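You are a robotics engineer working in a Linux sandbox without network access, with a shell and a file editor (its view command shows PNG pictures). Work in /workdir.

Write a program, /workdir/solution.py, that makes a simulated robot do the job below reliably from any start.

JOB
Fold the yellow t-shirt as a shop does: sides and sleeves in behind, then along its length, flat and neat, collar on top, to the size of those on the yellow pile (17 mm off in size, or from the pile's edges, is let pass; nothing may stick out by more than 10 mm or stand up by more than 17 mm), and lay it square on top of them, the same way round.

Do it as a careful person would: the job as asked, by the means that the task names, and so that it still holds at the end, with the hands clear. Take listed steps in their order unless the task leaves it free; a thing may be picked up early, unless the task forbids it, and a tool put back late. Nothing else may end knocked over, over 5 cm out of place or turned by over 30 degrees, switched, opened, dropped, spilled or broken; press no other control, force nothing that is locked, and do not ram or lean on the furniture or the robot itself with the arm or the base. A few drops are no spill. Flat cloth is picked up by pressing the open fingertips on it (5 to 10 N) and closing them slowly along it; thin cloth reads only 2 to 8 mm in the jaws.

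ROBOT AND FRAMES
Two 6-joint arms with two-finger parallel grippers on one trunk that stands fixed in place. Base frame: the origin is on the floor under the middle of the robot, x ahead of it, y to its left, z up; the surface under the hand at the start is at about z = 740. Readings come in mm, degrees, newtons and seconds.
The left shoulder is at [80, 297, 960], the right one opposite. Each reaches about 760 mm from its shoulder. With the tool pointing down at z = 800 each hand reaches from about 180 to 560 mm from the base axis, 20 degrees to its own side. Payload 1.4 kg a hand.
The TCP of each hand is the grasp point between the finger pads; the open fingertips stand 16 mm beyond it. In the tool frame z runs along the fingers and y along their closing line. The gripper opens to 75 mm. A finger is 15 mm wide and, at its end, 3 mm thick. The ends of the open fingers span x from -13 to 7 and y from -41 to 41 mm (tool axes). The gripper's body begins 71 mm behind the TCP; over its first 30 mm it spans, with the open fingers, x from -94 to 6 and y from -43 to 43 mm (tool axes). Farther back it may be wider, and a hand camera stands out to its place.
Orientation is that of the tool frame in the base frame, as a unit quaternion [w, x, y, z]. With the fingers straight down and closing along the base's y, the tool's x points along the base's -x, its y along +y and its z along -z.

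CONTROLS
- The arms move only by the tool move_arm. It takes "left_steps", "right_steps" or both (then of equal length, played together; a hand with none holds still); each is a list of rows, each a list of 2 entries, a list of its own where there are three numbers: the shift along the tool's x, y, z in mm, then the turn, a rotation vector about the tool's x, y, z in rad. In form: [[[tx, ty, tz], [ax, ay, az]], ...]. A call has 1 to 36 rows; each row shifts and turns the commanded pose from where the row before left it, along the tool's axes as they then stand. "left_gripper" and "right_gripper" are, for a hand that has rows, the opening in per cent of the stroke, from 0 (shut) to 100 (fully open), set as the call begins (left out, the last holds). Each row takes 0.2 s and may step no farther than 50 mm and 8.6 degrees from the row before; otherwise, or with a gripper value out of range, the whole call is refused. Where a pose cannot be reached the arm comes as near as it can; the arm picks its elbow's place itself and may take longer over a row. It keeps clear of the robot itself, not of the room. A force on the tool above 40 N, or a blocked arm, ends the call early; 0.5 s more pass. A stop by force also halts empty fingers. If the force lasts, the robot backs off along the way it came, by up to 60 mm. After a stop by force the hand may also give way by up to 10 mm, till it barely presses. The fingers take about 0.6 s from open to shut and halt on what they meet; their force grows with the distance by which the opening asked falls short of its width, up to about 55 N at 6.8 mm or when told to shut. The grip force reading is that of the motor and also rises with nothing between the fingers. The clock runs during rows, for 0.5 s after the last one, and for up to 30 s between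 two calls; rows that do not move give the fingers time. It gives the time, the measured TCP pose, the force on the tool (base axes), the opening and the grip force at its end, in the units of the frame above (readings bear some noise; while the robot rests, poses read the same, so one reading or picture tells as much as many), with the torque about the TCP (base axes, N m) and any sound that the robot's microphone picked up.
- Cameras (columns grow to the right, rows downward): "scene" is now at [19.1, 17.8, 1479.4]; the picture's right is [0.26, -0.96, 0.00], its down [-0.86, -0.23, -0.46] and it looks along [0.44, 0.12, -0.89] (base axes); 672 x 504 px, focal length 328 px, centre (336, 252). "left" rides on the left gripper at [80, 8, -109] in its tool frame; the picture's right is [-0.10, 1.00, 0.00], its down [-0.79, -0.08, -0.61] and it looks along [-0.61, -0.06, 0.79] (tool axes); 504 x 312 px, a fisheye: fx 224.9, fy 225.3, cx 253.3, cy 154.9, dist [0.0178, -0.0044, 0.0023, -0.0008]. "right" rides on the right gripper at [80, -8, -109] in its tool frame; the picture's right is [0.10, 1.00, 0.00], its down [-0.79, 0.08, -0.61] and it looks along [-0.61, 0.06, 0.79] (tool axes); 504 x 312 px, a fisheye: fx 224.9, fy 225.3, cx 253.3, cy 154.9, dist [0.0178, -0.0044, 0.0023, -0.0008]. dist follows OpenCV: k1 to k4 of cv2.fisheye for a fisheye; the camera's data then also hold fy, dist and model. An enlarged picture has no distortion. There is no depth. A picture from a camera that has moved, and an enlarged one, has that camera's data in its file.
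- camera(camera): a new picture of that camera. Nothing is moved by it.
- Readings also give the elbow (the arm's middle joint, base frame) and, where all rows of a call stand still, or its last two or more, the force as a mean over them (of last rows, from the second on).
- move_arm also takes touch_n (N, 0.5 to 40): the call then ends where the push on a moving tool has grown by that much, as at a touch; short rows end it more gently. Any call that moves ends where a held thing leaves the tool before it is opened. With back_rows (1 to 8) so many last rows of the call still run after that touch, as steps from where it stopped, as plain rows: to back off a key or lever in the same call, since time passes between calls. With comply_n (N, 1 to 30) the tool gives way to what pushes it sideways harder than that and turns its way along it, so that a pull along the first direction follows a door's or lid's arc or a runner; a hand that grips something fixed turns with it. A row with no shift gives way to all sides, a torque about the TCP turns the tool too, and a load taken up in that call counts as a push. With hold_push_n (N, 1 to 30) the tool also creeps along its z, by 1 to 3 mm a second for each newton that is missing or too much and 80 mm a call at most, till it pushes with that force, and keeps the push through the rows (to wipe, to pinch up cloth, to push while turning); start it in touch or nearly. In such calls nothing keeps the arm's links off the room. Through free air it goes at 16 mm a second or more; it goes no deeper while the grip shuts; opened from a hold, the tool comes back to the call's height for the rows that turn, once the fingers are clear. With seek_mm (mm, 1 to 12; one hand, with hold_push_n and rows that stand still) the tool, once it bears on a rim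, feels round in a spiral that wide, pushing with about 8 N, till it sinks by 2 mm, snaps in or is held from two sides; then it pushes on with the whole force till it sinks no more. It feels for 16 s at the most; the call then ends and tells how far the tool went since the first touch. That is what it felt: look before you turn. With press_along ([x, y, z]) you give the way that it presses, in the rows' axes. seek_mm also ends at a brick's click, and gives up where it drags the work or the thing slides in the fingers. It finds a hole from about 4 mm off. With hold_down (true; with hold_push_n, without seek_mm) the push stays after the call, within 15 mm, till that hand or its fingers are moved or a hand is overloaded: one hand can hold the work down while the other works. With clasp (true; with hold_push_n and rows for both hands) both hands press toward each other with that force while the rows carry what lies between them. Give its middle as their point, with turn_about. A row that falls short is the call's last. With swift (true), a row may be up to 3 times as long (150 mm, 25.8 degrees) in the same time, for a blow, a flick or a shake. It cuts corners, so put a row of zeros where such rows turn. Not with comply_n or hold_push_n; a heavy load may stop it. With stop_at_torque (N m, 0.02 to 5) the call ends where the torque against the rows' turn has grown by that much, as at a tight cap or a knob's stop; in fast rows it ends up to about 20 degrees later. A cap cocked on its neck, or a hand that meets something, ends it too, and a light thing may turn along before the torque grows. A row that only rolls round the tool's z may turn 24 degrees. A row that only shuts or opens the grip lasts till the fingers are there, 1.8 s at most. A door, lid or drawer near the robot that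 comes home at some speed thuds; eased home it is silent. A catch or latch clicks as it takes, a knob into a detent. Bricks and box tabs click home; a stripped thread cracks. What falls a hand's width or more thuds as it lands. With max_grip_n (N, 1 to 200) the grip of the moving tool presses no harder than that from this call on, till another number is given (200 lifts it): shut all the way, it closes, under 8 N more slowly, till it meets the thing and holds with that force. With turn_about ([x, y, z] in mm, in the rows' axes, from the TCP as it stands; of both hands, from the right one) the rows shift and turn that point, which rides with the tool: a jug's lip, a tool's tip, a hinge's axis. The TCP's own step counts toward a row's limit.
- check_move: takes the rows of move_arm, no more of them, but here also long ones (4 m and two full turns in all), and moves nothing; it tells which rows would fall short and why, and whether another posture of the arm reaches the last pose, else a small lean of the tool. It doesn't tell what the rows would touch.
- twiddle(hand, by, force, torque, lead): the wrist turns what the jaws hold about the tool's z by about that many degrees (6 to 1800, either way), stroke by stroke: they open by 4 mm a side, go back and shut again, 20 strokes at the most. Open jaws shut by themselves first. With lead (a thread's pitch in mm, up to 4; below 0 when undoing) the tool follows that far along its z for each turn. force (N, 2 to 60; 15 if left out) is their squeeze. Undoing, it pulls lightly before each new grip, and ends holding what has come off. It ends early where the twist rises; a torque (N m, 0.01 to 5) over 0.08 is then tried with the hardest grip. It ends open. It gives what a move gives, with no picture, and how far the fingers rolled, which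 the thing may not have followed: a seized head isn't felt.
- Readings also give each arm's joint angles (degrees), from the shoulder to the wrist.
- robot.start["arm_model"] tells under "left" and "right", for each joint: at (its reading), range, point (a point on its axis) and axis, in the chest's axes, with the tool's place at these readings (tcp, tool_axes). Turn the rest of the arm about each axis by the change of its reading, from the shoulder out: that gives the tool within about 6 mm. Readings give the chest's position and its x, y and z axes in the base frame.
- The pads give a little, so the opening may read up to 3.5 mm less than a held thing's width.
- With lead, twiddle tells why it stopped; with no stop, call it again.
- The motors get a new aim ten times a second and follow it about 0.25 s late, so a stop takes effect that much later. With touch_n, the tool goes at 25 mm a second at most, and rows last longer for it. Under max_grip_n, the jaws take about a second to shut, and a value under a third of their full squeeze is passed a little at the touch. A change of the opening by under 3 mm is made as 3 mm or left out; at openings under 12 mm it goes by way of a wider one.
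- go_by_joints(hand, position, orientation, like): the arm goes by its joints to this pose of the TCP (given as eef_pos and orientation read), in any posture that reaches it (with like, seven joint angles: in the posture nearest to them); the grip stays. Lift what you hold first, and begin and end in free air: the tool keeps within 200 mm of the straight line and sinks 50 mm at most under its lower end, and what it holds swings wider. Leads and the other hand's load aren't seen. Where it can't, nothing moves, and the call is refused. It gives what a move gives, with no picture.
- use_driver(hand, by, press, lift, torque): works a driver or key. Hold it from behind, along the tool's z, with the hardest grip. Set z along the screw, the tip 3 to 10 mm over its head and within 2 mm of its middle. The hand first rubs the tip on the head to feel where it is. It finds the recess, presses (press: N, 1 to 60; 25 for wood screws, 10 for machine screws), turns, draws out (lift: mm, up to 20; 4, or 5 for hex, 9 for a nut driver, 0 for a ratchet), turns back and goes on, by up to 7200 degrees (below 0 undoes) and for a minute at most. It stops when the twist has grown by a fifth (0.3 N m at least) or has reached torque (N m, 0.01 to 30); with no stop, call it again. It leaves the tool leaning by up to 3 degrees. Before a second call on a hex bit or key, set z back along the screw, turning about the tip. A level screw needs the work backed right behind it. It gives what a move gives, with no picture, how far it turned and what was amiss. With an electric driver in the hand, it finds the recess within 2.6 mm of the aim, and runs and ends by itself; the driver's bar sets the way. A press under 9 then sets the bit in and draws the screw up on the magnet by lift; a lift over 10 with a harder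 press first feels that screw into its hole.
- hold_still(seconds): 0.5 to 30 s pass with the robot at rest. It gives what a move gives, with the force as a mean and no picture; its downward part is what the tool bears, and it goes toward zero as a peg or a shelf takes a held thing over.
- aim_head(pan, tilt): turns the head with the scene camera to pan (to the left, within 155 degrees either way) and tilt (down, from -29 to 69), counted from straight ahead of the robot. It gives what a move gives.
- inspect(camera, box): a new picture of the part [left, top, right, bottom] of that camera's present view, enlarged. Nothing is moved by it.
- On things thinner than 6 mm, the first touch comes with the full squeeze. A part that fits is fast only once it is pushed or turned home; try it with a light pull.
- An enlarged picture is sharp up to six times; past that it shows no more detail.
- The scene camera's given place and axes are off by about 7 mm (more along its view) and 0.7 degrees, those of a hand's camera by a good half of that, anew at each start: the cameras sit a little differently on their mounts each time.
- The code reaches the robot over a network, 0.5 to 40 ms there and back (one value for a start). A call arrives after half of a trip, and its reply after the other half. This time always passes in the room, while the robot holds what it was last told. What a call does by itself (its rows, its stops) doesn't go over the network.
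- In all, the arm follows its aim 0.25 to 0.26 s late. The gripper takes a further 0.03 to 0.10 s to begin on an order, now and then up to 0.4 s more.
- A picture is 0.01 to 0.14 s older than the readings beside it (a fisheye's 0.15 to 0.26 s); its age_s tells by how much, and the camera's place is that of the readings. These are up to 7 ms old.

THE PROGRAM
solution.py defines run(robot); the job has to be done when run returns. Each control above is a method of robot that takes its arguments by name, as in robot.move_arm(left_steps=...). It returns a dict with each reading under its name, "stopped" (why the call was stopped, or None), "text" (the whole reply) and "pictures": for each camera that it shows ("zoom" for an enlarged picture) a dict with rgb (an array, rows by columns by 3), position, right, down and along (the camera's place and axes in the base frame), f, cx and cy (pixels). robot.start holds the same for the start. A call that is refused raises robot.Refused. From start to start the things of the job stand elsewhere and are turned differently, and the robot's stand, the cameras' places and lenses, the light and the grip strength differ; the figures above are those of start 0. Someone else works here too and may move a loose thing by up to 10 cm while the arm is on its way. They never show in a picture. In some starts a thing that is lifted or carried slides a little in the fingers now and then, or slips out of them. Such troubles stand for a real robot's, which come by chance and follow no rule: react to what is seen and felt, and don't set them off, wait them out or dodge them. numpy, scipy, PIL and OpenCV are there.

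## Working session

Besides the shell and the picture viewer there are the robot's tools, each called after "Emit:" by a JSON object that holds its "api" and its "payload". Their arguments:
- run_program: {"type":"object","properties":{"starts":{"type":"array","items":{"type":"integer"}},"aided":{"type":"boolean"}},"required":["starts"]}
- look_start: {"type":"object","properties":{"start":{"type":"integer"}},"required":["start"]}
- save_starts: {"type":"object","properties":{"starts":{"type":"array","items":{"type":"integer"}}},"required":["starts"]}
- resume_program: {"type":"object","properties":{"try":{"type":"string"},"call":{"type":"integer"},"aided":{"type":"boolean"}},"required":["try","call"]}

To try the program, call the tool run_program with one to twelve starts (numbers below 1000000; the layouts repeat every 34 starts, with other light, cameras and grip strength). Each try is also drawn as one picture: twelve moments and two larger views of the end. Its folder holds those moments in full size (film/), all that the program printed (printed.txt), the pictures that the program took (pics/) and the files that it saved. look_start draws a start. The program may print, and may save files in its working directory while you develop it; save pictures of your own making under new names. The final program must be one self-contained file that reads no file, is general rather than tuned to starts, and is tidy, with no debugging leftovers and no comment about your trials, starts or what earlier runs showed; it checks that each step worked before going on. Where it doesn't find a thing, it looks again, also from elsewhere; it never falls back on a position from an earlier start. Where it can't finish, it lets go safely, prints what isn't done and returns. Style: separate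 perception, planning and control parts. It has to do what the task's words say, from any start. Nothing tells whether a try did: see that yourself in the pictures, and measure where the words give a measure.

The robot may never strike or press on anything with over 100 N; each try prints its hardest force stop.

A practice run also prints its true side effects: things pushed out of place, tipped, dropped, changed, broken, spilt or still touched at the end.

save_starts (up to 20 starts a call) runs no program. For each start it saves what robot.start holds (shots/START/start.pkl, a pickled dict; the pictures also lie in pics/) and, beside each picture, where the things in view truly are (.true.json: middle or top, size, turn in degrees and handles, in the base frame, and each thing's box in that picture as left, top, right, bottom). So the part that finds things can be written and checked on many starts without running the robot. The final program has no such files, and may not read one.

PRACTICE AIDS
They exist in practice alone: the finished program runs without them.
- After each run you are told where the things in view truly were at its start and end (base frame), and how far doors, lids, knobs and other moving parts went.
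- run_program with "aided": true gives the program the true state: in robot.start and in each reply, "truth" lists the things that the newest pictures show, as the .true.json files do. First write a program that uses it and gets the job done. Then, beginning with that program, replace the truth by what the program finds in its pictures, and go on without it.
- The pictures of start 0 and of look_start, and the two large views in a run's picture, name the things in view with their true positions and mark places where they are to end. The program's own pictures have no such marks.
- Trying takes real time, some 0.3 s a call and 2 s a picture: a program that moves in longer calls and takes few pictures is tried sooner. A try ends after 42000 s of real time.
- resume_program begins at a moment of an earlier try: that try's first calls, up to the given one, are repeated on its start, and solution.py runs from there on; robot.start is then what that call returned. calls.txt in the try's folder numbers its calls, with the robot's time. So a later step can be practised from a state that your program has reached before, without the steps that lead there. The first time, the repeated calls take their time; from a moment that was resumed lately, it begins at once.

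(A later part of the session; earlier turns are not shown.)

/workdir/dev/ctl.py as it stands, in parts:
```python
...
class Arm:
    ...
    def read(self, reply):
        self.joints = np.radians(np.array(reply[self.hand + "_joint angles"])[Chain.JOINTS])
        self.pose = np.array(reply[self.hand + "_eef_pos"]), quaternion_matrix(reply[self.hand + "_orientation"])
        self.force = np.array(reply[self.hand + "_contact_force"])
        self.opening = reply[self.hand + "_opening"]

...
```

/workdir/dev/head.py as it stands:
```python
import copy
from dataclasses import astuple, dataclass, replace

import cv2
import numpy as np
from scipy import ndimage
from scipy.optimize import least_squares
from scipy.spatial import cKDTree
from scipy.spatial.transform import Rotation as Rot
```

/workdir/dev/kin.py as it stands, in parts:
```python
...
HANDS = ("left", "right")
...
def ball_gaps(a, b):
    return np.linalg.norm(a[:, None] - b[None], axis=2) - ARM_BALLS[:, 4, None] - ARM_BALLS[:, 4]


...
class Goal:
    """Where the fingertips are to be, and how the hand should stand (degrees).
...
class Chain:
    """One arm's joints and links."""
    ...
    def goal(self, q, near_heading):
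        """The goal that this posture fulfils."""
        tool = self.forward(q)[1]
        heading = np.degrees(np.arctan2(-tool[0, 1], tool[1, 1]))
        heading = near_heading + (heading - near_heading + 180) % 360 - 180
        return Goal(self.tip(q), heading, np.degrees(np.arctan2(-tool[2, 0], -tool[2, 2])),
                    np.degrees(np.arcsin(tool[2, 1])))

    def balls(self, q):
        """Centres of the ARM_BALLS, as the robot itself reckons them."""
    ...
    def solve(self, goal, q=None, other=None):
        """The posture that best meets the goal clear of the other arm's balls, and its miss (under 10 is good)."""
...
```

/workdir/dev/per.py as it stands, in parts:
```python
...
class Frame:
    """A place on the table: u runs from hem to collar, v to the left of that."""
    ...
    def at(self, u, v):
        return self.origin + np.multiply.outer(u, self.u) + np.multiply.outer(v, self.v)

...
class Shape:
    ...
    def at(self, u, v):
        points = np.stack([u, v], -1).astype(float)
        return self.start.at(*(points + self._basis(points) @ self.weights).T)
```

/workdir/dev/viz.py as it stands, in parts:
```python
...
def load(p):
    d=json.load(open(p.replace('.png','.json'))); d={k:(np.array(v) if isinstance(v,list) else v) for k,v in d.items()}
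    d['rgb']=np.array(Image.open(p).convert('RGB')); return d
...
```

View /tmp/a.png

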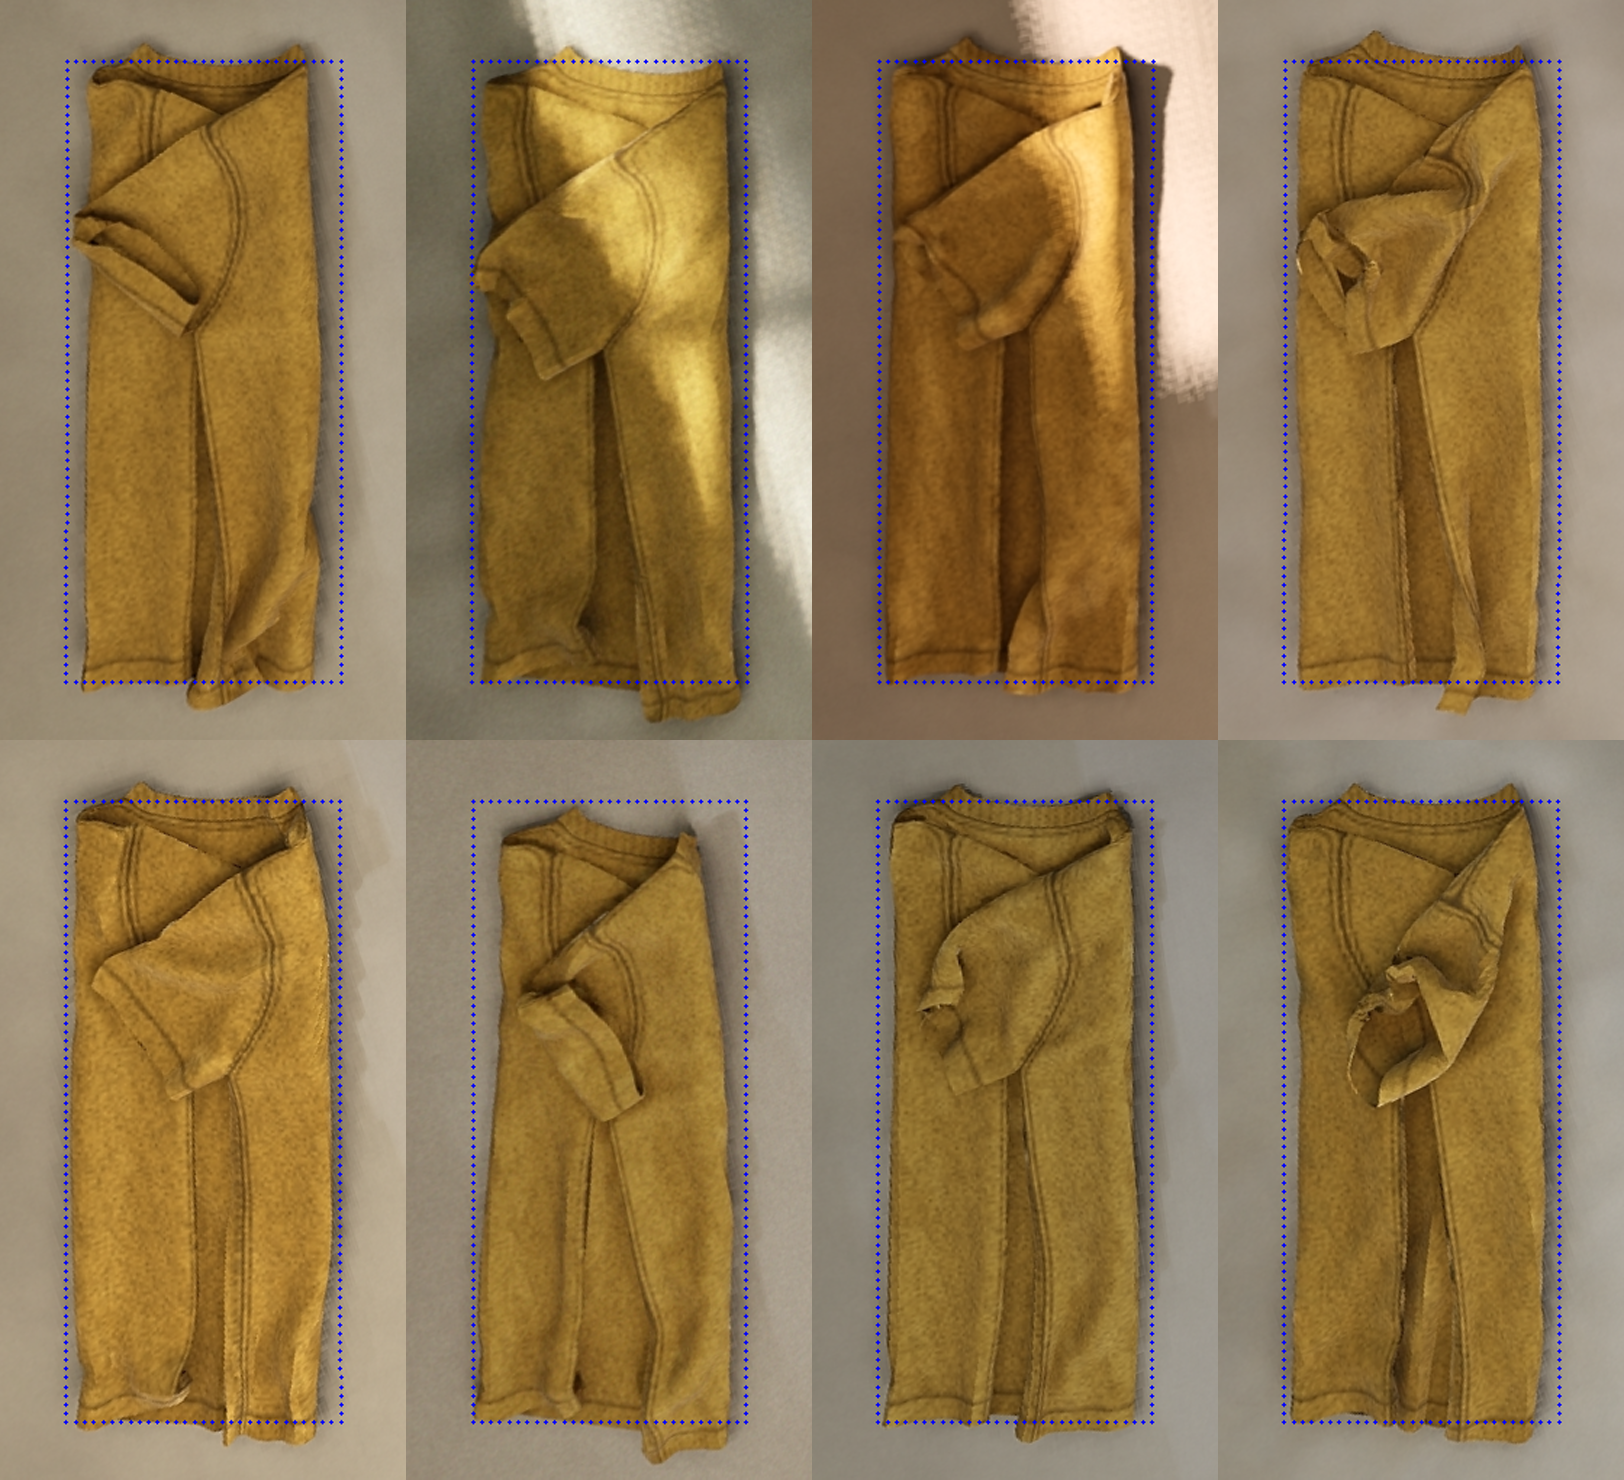

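```bash
cd /workdir
cd dev; cat > t23.py <<'E'
import pickle,numpy as np,sys,os
exec(open('head.py').read()+open('per.py').read()+open('kin.py').read())
st=pickle.load(open('/workdir/shots/0/start.pkl','rb'))
ch={h:Chain(st,h) for h in HANDS}
def cands(h,xy,base,yaws,leans):
    out=[]
    for turn in (0,180):
        for yaw in yaws:
            q=None
            for lean in leans:
                g=Goal(np.r_[xy,742.],(base+turn+yaw+180)%360-180,lean)
                q,miss=ch[h].solve(g,q)
                got=ch[h].goal(q,g.heading)
                if miss<3 and abs(got.lean-lean)<3 and abs(got.heading-g.heading)<3: out.append((g.heading,yaw,lean,ch[h].balls(q)))
                else: q=None
    return out
for th,c in [(-90,(450,-60)),(-100,(440,-50)),(-100,(440,-90)),(-115,(420,-20)),(-115,(420,-70)),(-125,(400,-50)),(-125,(360,-60)),(-140,(350,-60))]:
    F=Frame(c,th); w=78
    sp={h:F.at(-25,w*s) for h,s in (('left',-1),('right',1))}
    C={h:cands(h,sp[h],th+90,(-30,-15,0,15,30),(0,10,20,30,40,50,-10,-20,-30)) for h in HANDS}
    res=[]
    for a in C['left']:
        for b in C['right']:
            gap=ball_gaps(a[3],b[3]).min()
            if gap>37: res.append(((a[1]**2+b[1]**2)/15**2*.6+(a[2]**2+b[2]**2)/20**2,a[:3],b[:3],round(gap)))
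    res.sort(key=lambda r:r[0])
    f=lambda rs,n=1:[(round(r[0],1),)+r[1:] for r in rs[:n]]
    print(th,c,f(res,3),'no yaw',f([r for r in res if r[2][1]==0==r[1][1]]),flush=True)
E
python3 t23.py
```

```text
-90 (450, -60) [(7.5, (-165, 15, -30), (-30, -30, 30), 37)] no yaw []
-100 (440, -50) [(6.9, (-160, 30, -30), (-10, 0, 30), 37), (7.5, (-160, 30, -30), (-25, -15, 30), 41)] no yaw []
-100 (440, -90) [(4.5, (-175, 15, -30), (5, 15, 20), 38), (5.1, (-175, 15, -30), (-10, 0, 30), 42), (5.7, (-175, 15, -30), (-25, -15, 30), 43)] no yaw []
-115 (420, -20) [] no yaw []
-115 (420, -70) [(7.0, (5, 30, 30), (-55, -30, 0), 43), (8.8, (5, 30, 40), (-55, -30, 0), 56), (9.1, (5, 30, 40), (-55, -30, 10), 42)] no yaw []
-125 (400, -50) [(7.2, (-50, -15, 10), (115, -30, 40), 42)] no yaw []
-125 (360, -60) [] no yaw []
-140 (350, -60) [] no yaw []
```

```bash
cd /workdir/dev; cat > t24.py <<'E'
import pickle,numpy as np,sys,os
exec(open('t23.py').read().split('for th,c in')[0])
for th in map(int,sys.argv[1].split(',')):
  for c in [(300,-60),(300,60),(370,-60),(370,60),(440,-60),(440,60)]:
    F=Frame(c,th); w=78
    best=[]
    for sw in (1,-1):
        sp={h:F.at(0,w*s*sw) for h,s in (('left',-1),('right',1))}
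        if sp['left'][1]<sp['right'][1]-60: continue
        C={h:cands(h,sp[h],th+90,(-20,0,20),(0,12,24,36,48,-12,-24,-36)) for h in HANDS}
        for a in C['left']:
            for b in C['right']:
                gap=ball_gaps(a[3],b[3]).min()
                if gap>37: best.append((round((a[1]**2+b[1]**2)/15**2*.6+(a[2]**2+b[2]**2)/20**2,1),sw,a[:3],b[:3],round(gap)))
    best.sort(key=lambda r:r[0])
    print(th,c,best[:2],flush=True)
E
(python3 t24.py 180,-160,-140,-120,-100 > /tmp/o1 & python3 t24.py -80,-60,-40,-20,0 > /tmp/o2; wait); cat /tmp/o1 /tmp/o2
```

```text
180 (300, -60) [(2.9, 1, (70, -20, -12), (90, 0, 24), 37), (2.9, 1, (70, -20, -24), (90, 0, 12), 53)]
180 (300, 60) [(2.9, 1, (-90, 0, 12), (-70, 20, -24), 53), (2.9, 1, (-90, 0, 24), (-70, 20, -12), 37)]
180 (370, -60) [(2.9, 1, (-90, 0, 12), (-70, 20, -24), 52), (2.9, 1, (70, -20, -12), (90, 0, 24), 41)]
180 (370, 60) [(2.9, 1, (-90, 0, 12), (-70, 20, -24), 63), (2.9, 1, (-90, 0, 24), (-70, 20, -12), 41)]
180 (440, -60) [(1.8, 1, (-90, 0, 12), (-90, 0, -24), 63), (1.8, 1, (-90, 0, 12), (-70, 20, -12), 38)]
180 (440, 60) [(1.8, 1, (70, -20, -12), (90, 0, 12), 38), (1.8, 1, (90, 0, -12), (90, 0, 24), 48)]
-160 (300, -60) [(6.8, 1, (-90, -20, 0), (110, 0, 48), 45), (6.8, 1, (-70, 0, 0), (90, -20, 48), 38)]
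-160 (300, 60) [(1.8, 1, (90, -20, -12), (110, 0, 12), 38), (2.9, 1, (90, -20, -12), (-70, 0, -24), 43)]
-160 (370, -60) [(3.6, 1, (-70, 0, 12), (-70, 0, -36), 48), (3.6, 1, (-70, 0, 12), (110, 0, 36), 39)]
-160 (370, 60) [(3.6, 1, (90, -20, 0), (130, 20, 24), 39), (3.9, 1, (-90, -20, 24), (-70, 0, -24), 58)]
-160 (440, -60) [(1.8, 1, (-70, 0, 12), (-70, 0, -24), 41), (2.9, 1, (-90, -20, 12), (-70, 0, -24), 37)]
-160 (440, 60) [(2.9, 1, (-90, -20, 12), (-70, 0, -24), 38), (2.9, 1, (90, -20, -12), (-70, 0, -24), 39)]
-140 (300, -60) []
-140 (300, 60) []
-140 (370, -60) [(4.7, 1, (-50, 0, 12), (-70, -20, -36), 37), (7.2, 1, (-50, 0, 12), (110, -20, 48), 43)]
-140 (370, 60) [(6.8, 1, (-50, 0, 0), (110, -20, 48), 37)]
-140 (440, -60) [(4.7, 1, (-50, 0, 12), (-70, -20, -36), 52), (5.7, 1, (-70, -20, 12), (-70, -20, -36), 51)]
-140 (440, 60) [(6.8, 1, (-50, 0, 0), (110, -20, 48), 38), (7.9, 1, (-70, -20, 0), (110, -20, 48), 42)]
-120 (300, -60) []
-120 (300, 60) []
-120 (370, -60) []
-120 (370, 60) []
-120 (440, -60) []
-120 (440, 60) []
-100 (300, -60) []
-100 (300, 60) []
-100 (370, -60) []
-100 (370, 60) []
-100 (440, -60) [(5.0, 1, (-170, 20, -24), (-30, -20, 24), 45)]
-100 (440, 60) []
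-80 (300, -60) []
-80 (300, 60) []
-80 (370, -60) []
-80 (370, 60) []
-80 (440, -60) []
-80 (440, 60) [(5.0, -1, (30, 20, 24), (170, -20, -24), 45)]
-60 (300, -60) []
-60 (300, 60) []
-60 (370, -60) []
-60 (370, 60) []
-60 (440, -60) []
-60 (440, 60) []
-40 (300, -60) []
-40 (300, 60) []
-40 (370, -60) [(6.8, -1, (-110, 20, 48), (50, 0, 0), 37)]
-40 (370, 60) [(4.7, -1, (70, 20, -36), (50, 0, 12), 37), (7.2, -1, (-110, 20, 48), (50, 0, 12), 43)]
-40 (440, -60) [(6.8, -1, (-110, 20, 48), (50, 0, 0), 38), (7.9, -1, (-110, 20, 48), (70, 20, 0), 42)]
-40 (440, 60) [(4.7, -1, (70, 20, -36), (50, 0, 12), 52), (5.7, -1, (70, 20, -36), (30, -20, 12), 51)]
-20 (300, -60) [(1.8, -1, (-110, 0, 12), (-90, 20, -12), 38), (2.9, -1, (70, 0, -24), (-90, 20, -12), 43)]
-20 (300, 60) [(6.8, -1, (-110, 0, 48), (90, 20, 0), 45), (6.8, -1, (-90, 20, 48), (70, 0, 0), 38)]
-20 (370, -60) [(3.6, -1, (-130, -20, 24), (-90, 20, 0), 39), (3.9, -1, (70, 0, -24), (90, 20, 24), 58)]
-20 (370, 60) [(3.6, -1, (70, 0, -36), (70, 0, 12), 48), (3.6, -1, (-110, 0, 36), (70, 0, 12), 39)]
-20 (440, -60) [(2.9, -1, (70, 0, -12), (-90, 20, -24), 37), (2.9, -1, (70, 0, -24), (90, 20, 12), 38)]
-20 (440, 60) [(1.8, -1, (70, 0, -24), (70, 0, 12), 41), (2.9, -1, (70, 0, -24), (50, -20, 12), 41)]
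0 (300, -60) [(2.9, -1, (70, -20, -12), (90, 0, 24), 37), (2.9, -1, (70, -20, -24), (90, 0, 12), 53)]
0 (300, 60) [(2.9, -1, (-90, 0, 12), (-70, 20, -24), 53), (2.9, -1, (-90, 0, 24), (-70, 20, -12), 37)]
0 (370, -60) [(2.9, -1, (70, -20, -12), (90, 0, 24), 41), (2.9, -1, (70, -20, -24), (90, 0, 12), 63)]
0 (370, 60) [(2.9, -1, (70, -20, -24), (90, 0, 12), 52), (2.9, -1, (-90, 0, 12), (-70, 20, -24), 63)]
0 (440, -60) [(1.8, -1, (-90, 0, 12), (-90, 0, -24), 63), (1.8, -1, (-90, 0, 12), (-70, 20, -12), 38)]
0 (440, 60) [(1.8, -1, (70, -20, -12), (90, 0, 12), 38), (1.8, -1, (90, 0, -12), (90, 0, 24), 48)]
```

```bash
cd /workdir/runs; for d in 015_start*; do echo $d $(grep -o "real=[0-9]*" $d/log.txt | cut -d= -f2 | tr '\n' ' ' | cut -c1-150); done; grep -h -E "STOP|SHORT|MISSED|BLOCK" 015_start*/log.txt | cut -c1-140 | sort | uniq -c | sort -rn | head -20; grep -n -B3 -A12 "\[laid\]" 015_start251/log.txt | tail -60 | cut -c1-200
```

```text
015_start0 75 421 559 908 1056 1394 1464 1473 1498 1503 1606 1800 1902 2102 2432 2790 2898
015_start120 78 470 652 1013 1207 1534 1630 1637 1720 1936 2039 2251 2592 2725 2995 3562 3659
015_start157 68 489 620 1014 1215 1558 1644 1661 1690 1751 1832 2013 2120 2315 2611 3019 3127
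015_start196 66 424 571 941 1131 1473 1560 1568 1625 1683 1783 2025 2230 2493 2771 2904 3574 4238 4843 5117 5229
015_start209 67 378 536 930 1103 1414 1531 1554 1639 1816 1938 2139 2449 2846 3225
015_start251 76 365 663 1011 1186 1516 1704 1920 2064 2305 2580 2688 3118 3732 3826
015_start302 65 416 591 955 1150 1468 1562 1575 1605 1623 1730 1931 2049 2225 2607 3184 3415
015_start308 112 431 568 930 1092 1418 1502 1510 1641 1853 1974 2136 2505 2626 2836 3407 3812 3867
015_start351 75 369 691 1025 1183 1484 1571 1586 1686 1939 2202 2796 3051 3488 3616
015_start390 70 376 526 903 1094 1425 1510 1514 1538 1552 1618 1831 1975 2397 2712 2826 3052 3658 3864
015_start43 73 359 522 860 998 1337 1450 1455 1483 1489 1610 1793 1908 2154 2416 2532 2784 3191 3344
015_start91 76 470 633 1031 1190 1518 1663 1895 2015 2171 2493 2902 3045
     17   STOP stopped in row 2 (right hand): the force on the tool changed by as much as was asked; the commanded pose now lies on the row's line, 
     11   STOP stopped in row 3 (left hand): the force on the tool changed by as much as was asked; the commanded pose now lies on the row's line, a
     10   STOP stopped in row 3 (left hand): the arm was blocked; the commanded pose is now the measured one
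      4   STOP stopped in row 3 (right hand): the force on the tool changed by as much as was asked; the commanded pose now lies on the row's line, 
      4   MISSED ['left']
      3   SHORT ['left '] row 1 (row 1: the arm would meet the robot's body; short by 2.0 mm and 5.0 degrees)
      2   STOP stopped in row 2 (left hand): the force on the tool changed by as much as was asked; the commanded pose now lies on the row's line, a
      2   STOP stopped in row 1 (right hand): the force on the tool changed by as much as was asked; the commanded pose now lies on the row's line, 
      2   SHORT ['left '] row 1 (row 1: the arm would meet the robot's body; short by 3.0 mm and 7.0 degrees)
      2   SHORT ['left '] row 1 (row 1: the arm would meet the robot's body; short by 3.0 mm and 5.0 degrees)
      2   SHORT ['left '] row 1 (row 1: the arm would meet the robot's body; short by 13.0 mm and 5.0 degrees)
      2   SHORT ['left '] row 1 (row 1: the arm would meet the robot's body; short by 1.0 mm and 4.0 degrees)
      2   BLOCKED
      1   STOP stopped in row 9 (right hand): the force on the tool passed its limit at 40 N (the readings are from after the stop); the commanded p
      1   STOP stopped in row 7 (left hand): the arm was blocked (arm near the robot's body); the commanded pose is now the measured one
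      1   STOP stopped in row 4 (right hand): the force on the tool passed its limit at 40 N (the readings are from after the stop); the commanded p
      1   STOP stopped in row 3 (left hand): the arm was blocked (hand on the robot's body); the commanded pose is now the measured one
      1   STOP stopped in row 3 (left hand): the arm was blocked (arm near the robot's body); the commanded pose is now the measured one
      1   STOP stopped in row 2 (right hand): the force on the tool changed by as much as was asked (hand on the robot's body); the commanded pose n
      1   STOP stopped in row 2 (right hand): the arm was blocked (hand on the robot's body); the commanded pose is now the measured one
46:[laid] t=79.9 real=1516 gap=197
47-    l tip=[463.  370.3 756.5] e=[2.9 3.7 2.5] h/l/t=-92/7/1 F=[-3.8 -1.   3.9] o=3.0
48-    r tip=[442.2 -20.3 752.4] e=[-3.   0.  -1.6] h/l/t=88/9/1 F=[-4.4 -2.8  0.7] o=3.2
49-  TRUTH top 767 own [[316, -34, 742], [379, -46, 742], [322, 294, 744], [435, 301, 741]] neck [372, 386, 742] corners [[263, -28, 757], [434, -46, 748], [426, 396, 748], [295, 389, 757]]
50-  SLAB [319, -362, 771] -2 tilt 0
51-  SLAB [329, -361, 750] -5 tilt 0
52-PILE [ 332.6 -355.8] -1.9 share 1.00
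53-  TRUTH top 767 own [[316, -34, 742], [379, -46, 742], [322, 294, 744], [435, 301, 741]] neck [372, 386, 742] corners [[263, -28, 757], [434, -46, 748], [426, 396, 748], [295, 389, 757]]
54-  SLAB [319, -362, 771] -2 tilt 0
55-  SLAB [329, -361, 750] -5 tilt 0
56-3: at [364.5 -26.8] 86.9 shift [  4.  -10.7] 0.1 left [91. 90. 86. 84. 82. 83. 81. 81. 84. 86.] right [-85. -88. -87. -86. -84. -83. -82. -81. -82. -78.] end [190. 434. 444. 432. 429. 428. 428. 430
57-VARIANT opening 30 inside 17 pitch 0 first 118 again 1
58-  pair cost 1.8 left [303.  95. 742.] -93/8 right [441.  87. 742.] -71/0 gap (0.245932458930269, 45.96625820131918)
--
67-    l tip=[311.2 120.6 878.4] e=[ 3.7 -2.   0.4] h/l/t=-94/12/3 F=[ 0.1  0.3 -2. ] o=3.7
68-    r tip=[447.2 113.1 879. ] e=[-2.1 -1.7  1. ] h/l/t=-72/-14/4 F=[-1.2  0.2 -1.7] o=3.0
69-  TRUTH top 896 own [[265, 59, 789], [459, 59, 771], [309, 246, 745], [421, 261, 741]] neck [354, 343, 742] corners [[251, 55, 821], [456, 32, 799], [420, 341, 757], [277, 340, 757]]
70:[laid] t=115.6 real=2064 gap=32
71-    l tip=[302.7 -36.8 762.3] e=[ 3.8 -1.6  0.3] h/l/t=-92/15/2 F=[-1.2  2.2  0.6] o=3.7
72-    r tip=[437.5 -40.4 759. ] e=[-3.3  2.5 -3. ] h/l/t=-69/-3/-2 F=[3.3 2.6 0.3] o=3.0
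73-  TRUTH top 782 own [[258, -33, 742], [477, -32, 742], [307, 158, 744], [420, 168, 741]] neck [356, 252, 742] corners [[254, -90, 759], [460, -65, 748], [409, 263, 749], [278, 253, 757]]
74-  SLAB [319, -362, 771] -2 tilt 0
75-  SLAB [329, -361, 750] -5 tilt 0
76-4: at [370.8 -85.4] 91.4 shift [-36.2  -9.5] 4.5 left [104. 114.  80.  82.  83.  83.  84.  82.  83.  82.] right [ -83. -120. -107.  -78.  -78.  -81.  -81.  -84.  -84.  -84.] end [345. 352. 355. 350
77-  pair cost 8.1 left [300.  60. 742.] -100/24 right [429.  63. 742.] -67/-16 gap (0.1560828702275018, 36.30474142307378)
78-  left sees: change [ 6.1  1.5 -0.9] [ 0.1 -0.8  0.6] share 0.35 n 197 surprise 21
79-  right sees: change [ 2.3 -2.   1.9] [ 0.5  0.  -0.5] share 0.58 n 530 surprise 4
80-[press] t=139.3 real=2305 gap=28
81-    l tip=[305.4  51.5 745.7] e=[ 5.2 -8.5 16.3] h/l/t=-99/26/1 F=[-3.7  3.2 17. ] o=29.7
82-    r tip=[428.6  72.  749.8] e=[ 1.6 11.  24. ] h/l/t=-67/-21/-1 F=[ 2.  -2.   9.5] o=29.9
--
88-  TRUTH top 844 own [[256, -52, 746], [473, -42, 746], [299, -19, 762], [407, -8, 741]] neck [344, 77, 742] corners [[269, 77, 752], [263, -147, 765], [444, -126, 755], [395, 92, 746]]
89-  SLAB [319, -362, 771] -2 tilt 0
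90-  SLAB [329, -361, 750] -5 tilt 0
91:[laid] t=147.5 real=2688 gap=33
92-    l tip=[ 317.  -238.9  766.7] e=[6.4 3.  0.7] h/l/t=-98/33/2 F=[-2.3  7.4  2.5] o=4.1
93-    r tip=[ 434.6 -238.8  763.6] e=[-5.5 -0.1 -2.4] h/l/t=-66/-23/-3 F=[-4.3  0.3  0.5] o=1.8
94-  TRUTH top 790 own [[281, -132, 746], [460, -124, 757], [297, -139, 749], [407, -115, 741]] neck [353, -48, 742] corners [[256, -60, 746], [272, -274, 764], [431, -263, 755], [407, -35, 748]]
95-  SLAB [320, -368, 771] -1 tilt 0
96-  SLAB [330, -365, 750] -4 tilt 0
97-5: at [ 375.7 -244.1] 95.9 shift [ 8.2 -1. ] 4.5 left [ 69. 100. 106. 107. 109. 109. 105.  84.  86.  89.] right [ -76.  -86. -107. -115. -125. -127.  -87.  -87.  -90.  -89.] end [194. 209. 208. 205
98-  pair cost 3.8 left [ 290. -231.  742.] -73/16 right [ 443. -215.  742.] 74/-8 gap (1.4768849739237617, 43.57238025159485)
99-  travel [('left',), ('right',)] gap 20
100-  left sees: change [-1.5  0.4 -1.8] [ 0.2  0.1 -0.1] share 0.13 n 67 surprise 0
101-  right sees: change [-0.7  1.   1.7] [0.2 0.1 0.2] share 0.22 n 145 surprise 1
102-[press] t=179.8 real=3118 gap=16
103-    l tip=[ 294.6 -242.8  758.6] e=[  7.7 -18.7  33.6] h/l/t=-74/27/1 F=[-3.7  6.7  6.6] o=44.2
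--
105-  landed {'left': (array([14.9, -8.9, 16.3]), 5.1), 'right': (array([-8.3, -1.4, 10. ]), 5.8)}
106-  got {'left': array([-10.4,  70. ]), 'right': array([ -0.6, -61.6])} edges {'left': 100.0, 'right': -86.0}
107-  path 236 angles [96. 95. 77. 43. 16.  3. -1.]
108:[laid] t=190.4 real=3732 gap=44
109-    l tip=[ 248.5 -275.5  801.6] e=[ 6.5 -3.7  7.6] h/l/t=-159/27/22 F=[-2.   1.4  1.6] o=4.6
110-    r tip=[ 235.4 -415.4  800.8] e=[-1.9  4.3  6.8] h/l/t=-23/-12/-0 F=[3.5 0.2 0.5] o=5.3
111-  TRUTH top 827 own [[343, -246, 753], [301, -479, 793], [346, -320, 777], [384, -392, 787]] neck [400, -406, 773] corners [[174, -423, 804], [366, -471, 799], [406, -288, 759], [239, -244, 767]]
112-  SLAB [256, -416, 771] -25 tilt 0
113-  SLAB [318, -387, 750] -12 tilt 0
114-[end] t=201.6 real=3826 gap=458
115-    l tip=[149.5 536.2 997.9] e=[-0.5 -3.8 -2.1] h/l/t=70/9/0 F=[1.  2.6 0.6] o=30.6
116-    r tip=[  98.1 -534.2 1013.4] e=[ 8.1  5.8 13.4] h/l/t=-83/8/-3 F=[ 0.5  0.3 -2.3] o=30.4
```

```bash
cd /workdir; ls dev; wc -l dev/*.py
```

```text
base.py
coll.pkl
ctl.py
ctl0.py
dbg.py
fake.py
fit1.py
fit2.py
fit3.py
fit4.py
fit5.py
fit6.py
fit7.py
fit8.py
fit9.py
head.py
job0.py
job1.py
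job2.py
job3.py
job4.py
kin.py
kin0.py
mk.sh
p10.py
p11.py
p2.py
p3.py
p4.py
p5.py
p6.py
p7.py
p8.py
p9.py
p9a.py
per.py
per2.py
probe1.py
reach.py
t1.py
t10.py
t11.py
t12.py
t13.py
t14.py
t15.py
t16.py
t17.py
t18.py
t19.py
t2.py
t20.py
t21.py
t22.py
t23.py
t24.py
t3.py
t4.py
t5.py
t6.py
t7.py
t8.py
t9.py
tops.py
viz.py
zs.py
    49 dev/base.py
   280 dev/ctl.py
    78 dev/ctl0.py
    24 dev/dbg.py
    52 dev/fake.py
    25 dev/fit1.py
    26 dev/fit2.py
    22 dev/fit3.py
    14 dev/fit4.py
    21 dev/fit5.py
    30 dev/fit6.py
    23 dev/fit7.py
    18 dev/fit8.py
    22 dev/fit9.py
     9 dev/head.py
   124 dev/job0.py
   182 dev/job1.py
   264 dev/job2.py
    90 dev/job3.py
    90 dev/job4.py
   186 dev/kin.py
   143 dev/kin0.py
    58 dev/p10.py
    73 dev/p11.py
    21 dev/p2.py
    22 dev/p3.py
    23 dev/p4.py
   137 dev/p5.py
    41 dev/p6.py
    26 dev/p7.py
    38 dev/p8.py
    51 dev/p9.py
    18 dev/p9a.py
   358 dev/per.py
    57 dev/per2.py
    20 dev/probe1.py
    17 dev/reach.py
    19 dev/t1.py
    16 dev/t10.py
    15 dev/t11.py
    16 dev/t12.py
    13 dev/t13.py
    16 dev/t14.py
    12 dev/t15.py
    18 dev/t16.py
    19 dev/t17.py
    15 dev/t18.py
    15 dev/t19.py
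    21 dev/t2.py
    29 dev/t20.py
    29 dev/t21.py
    29 dev/t22.py
    28 dev/t23.py
    16 dev/t24.py
    19 dev/t3.py
    22 dev/t4.py
     8 dev/t5.py
    10 dev/t6.py
    26 dev/t7.py
     6 dev/t8.py
    11 dev/t9.py
    15 dev/tops.py
    54 dev/viz.py
    11 dev/zs.py
  3240 total
```

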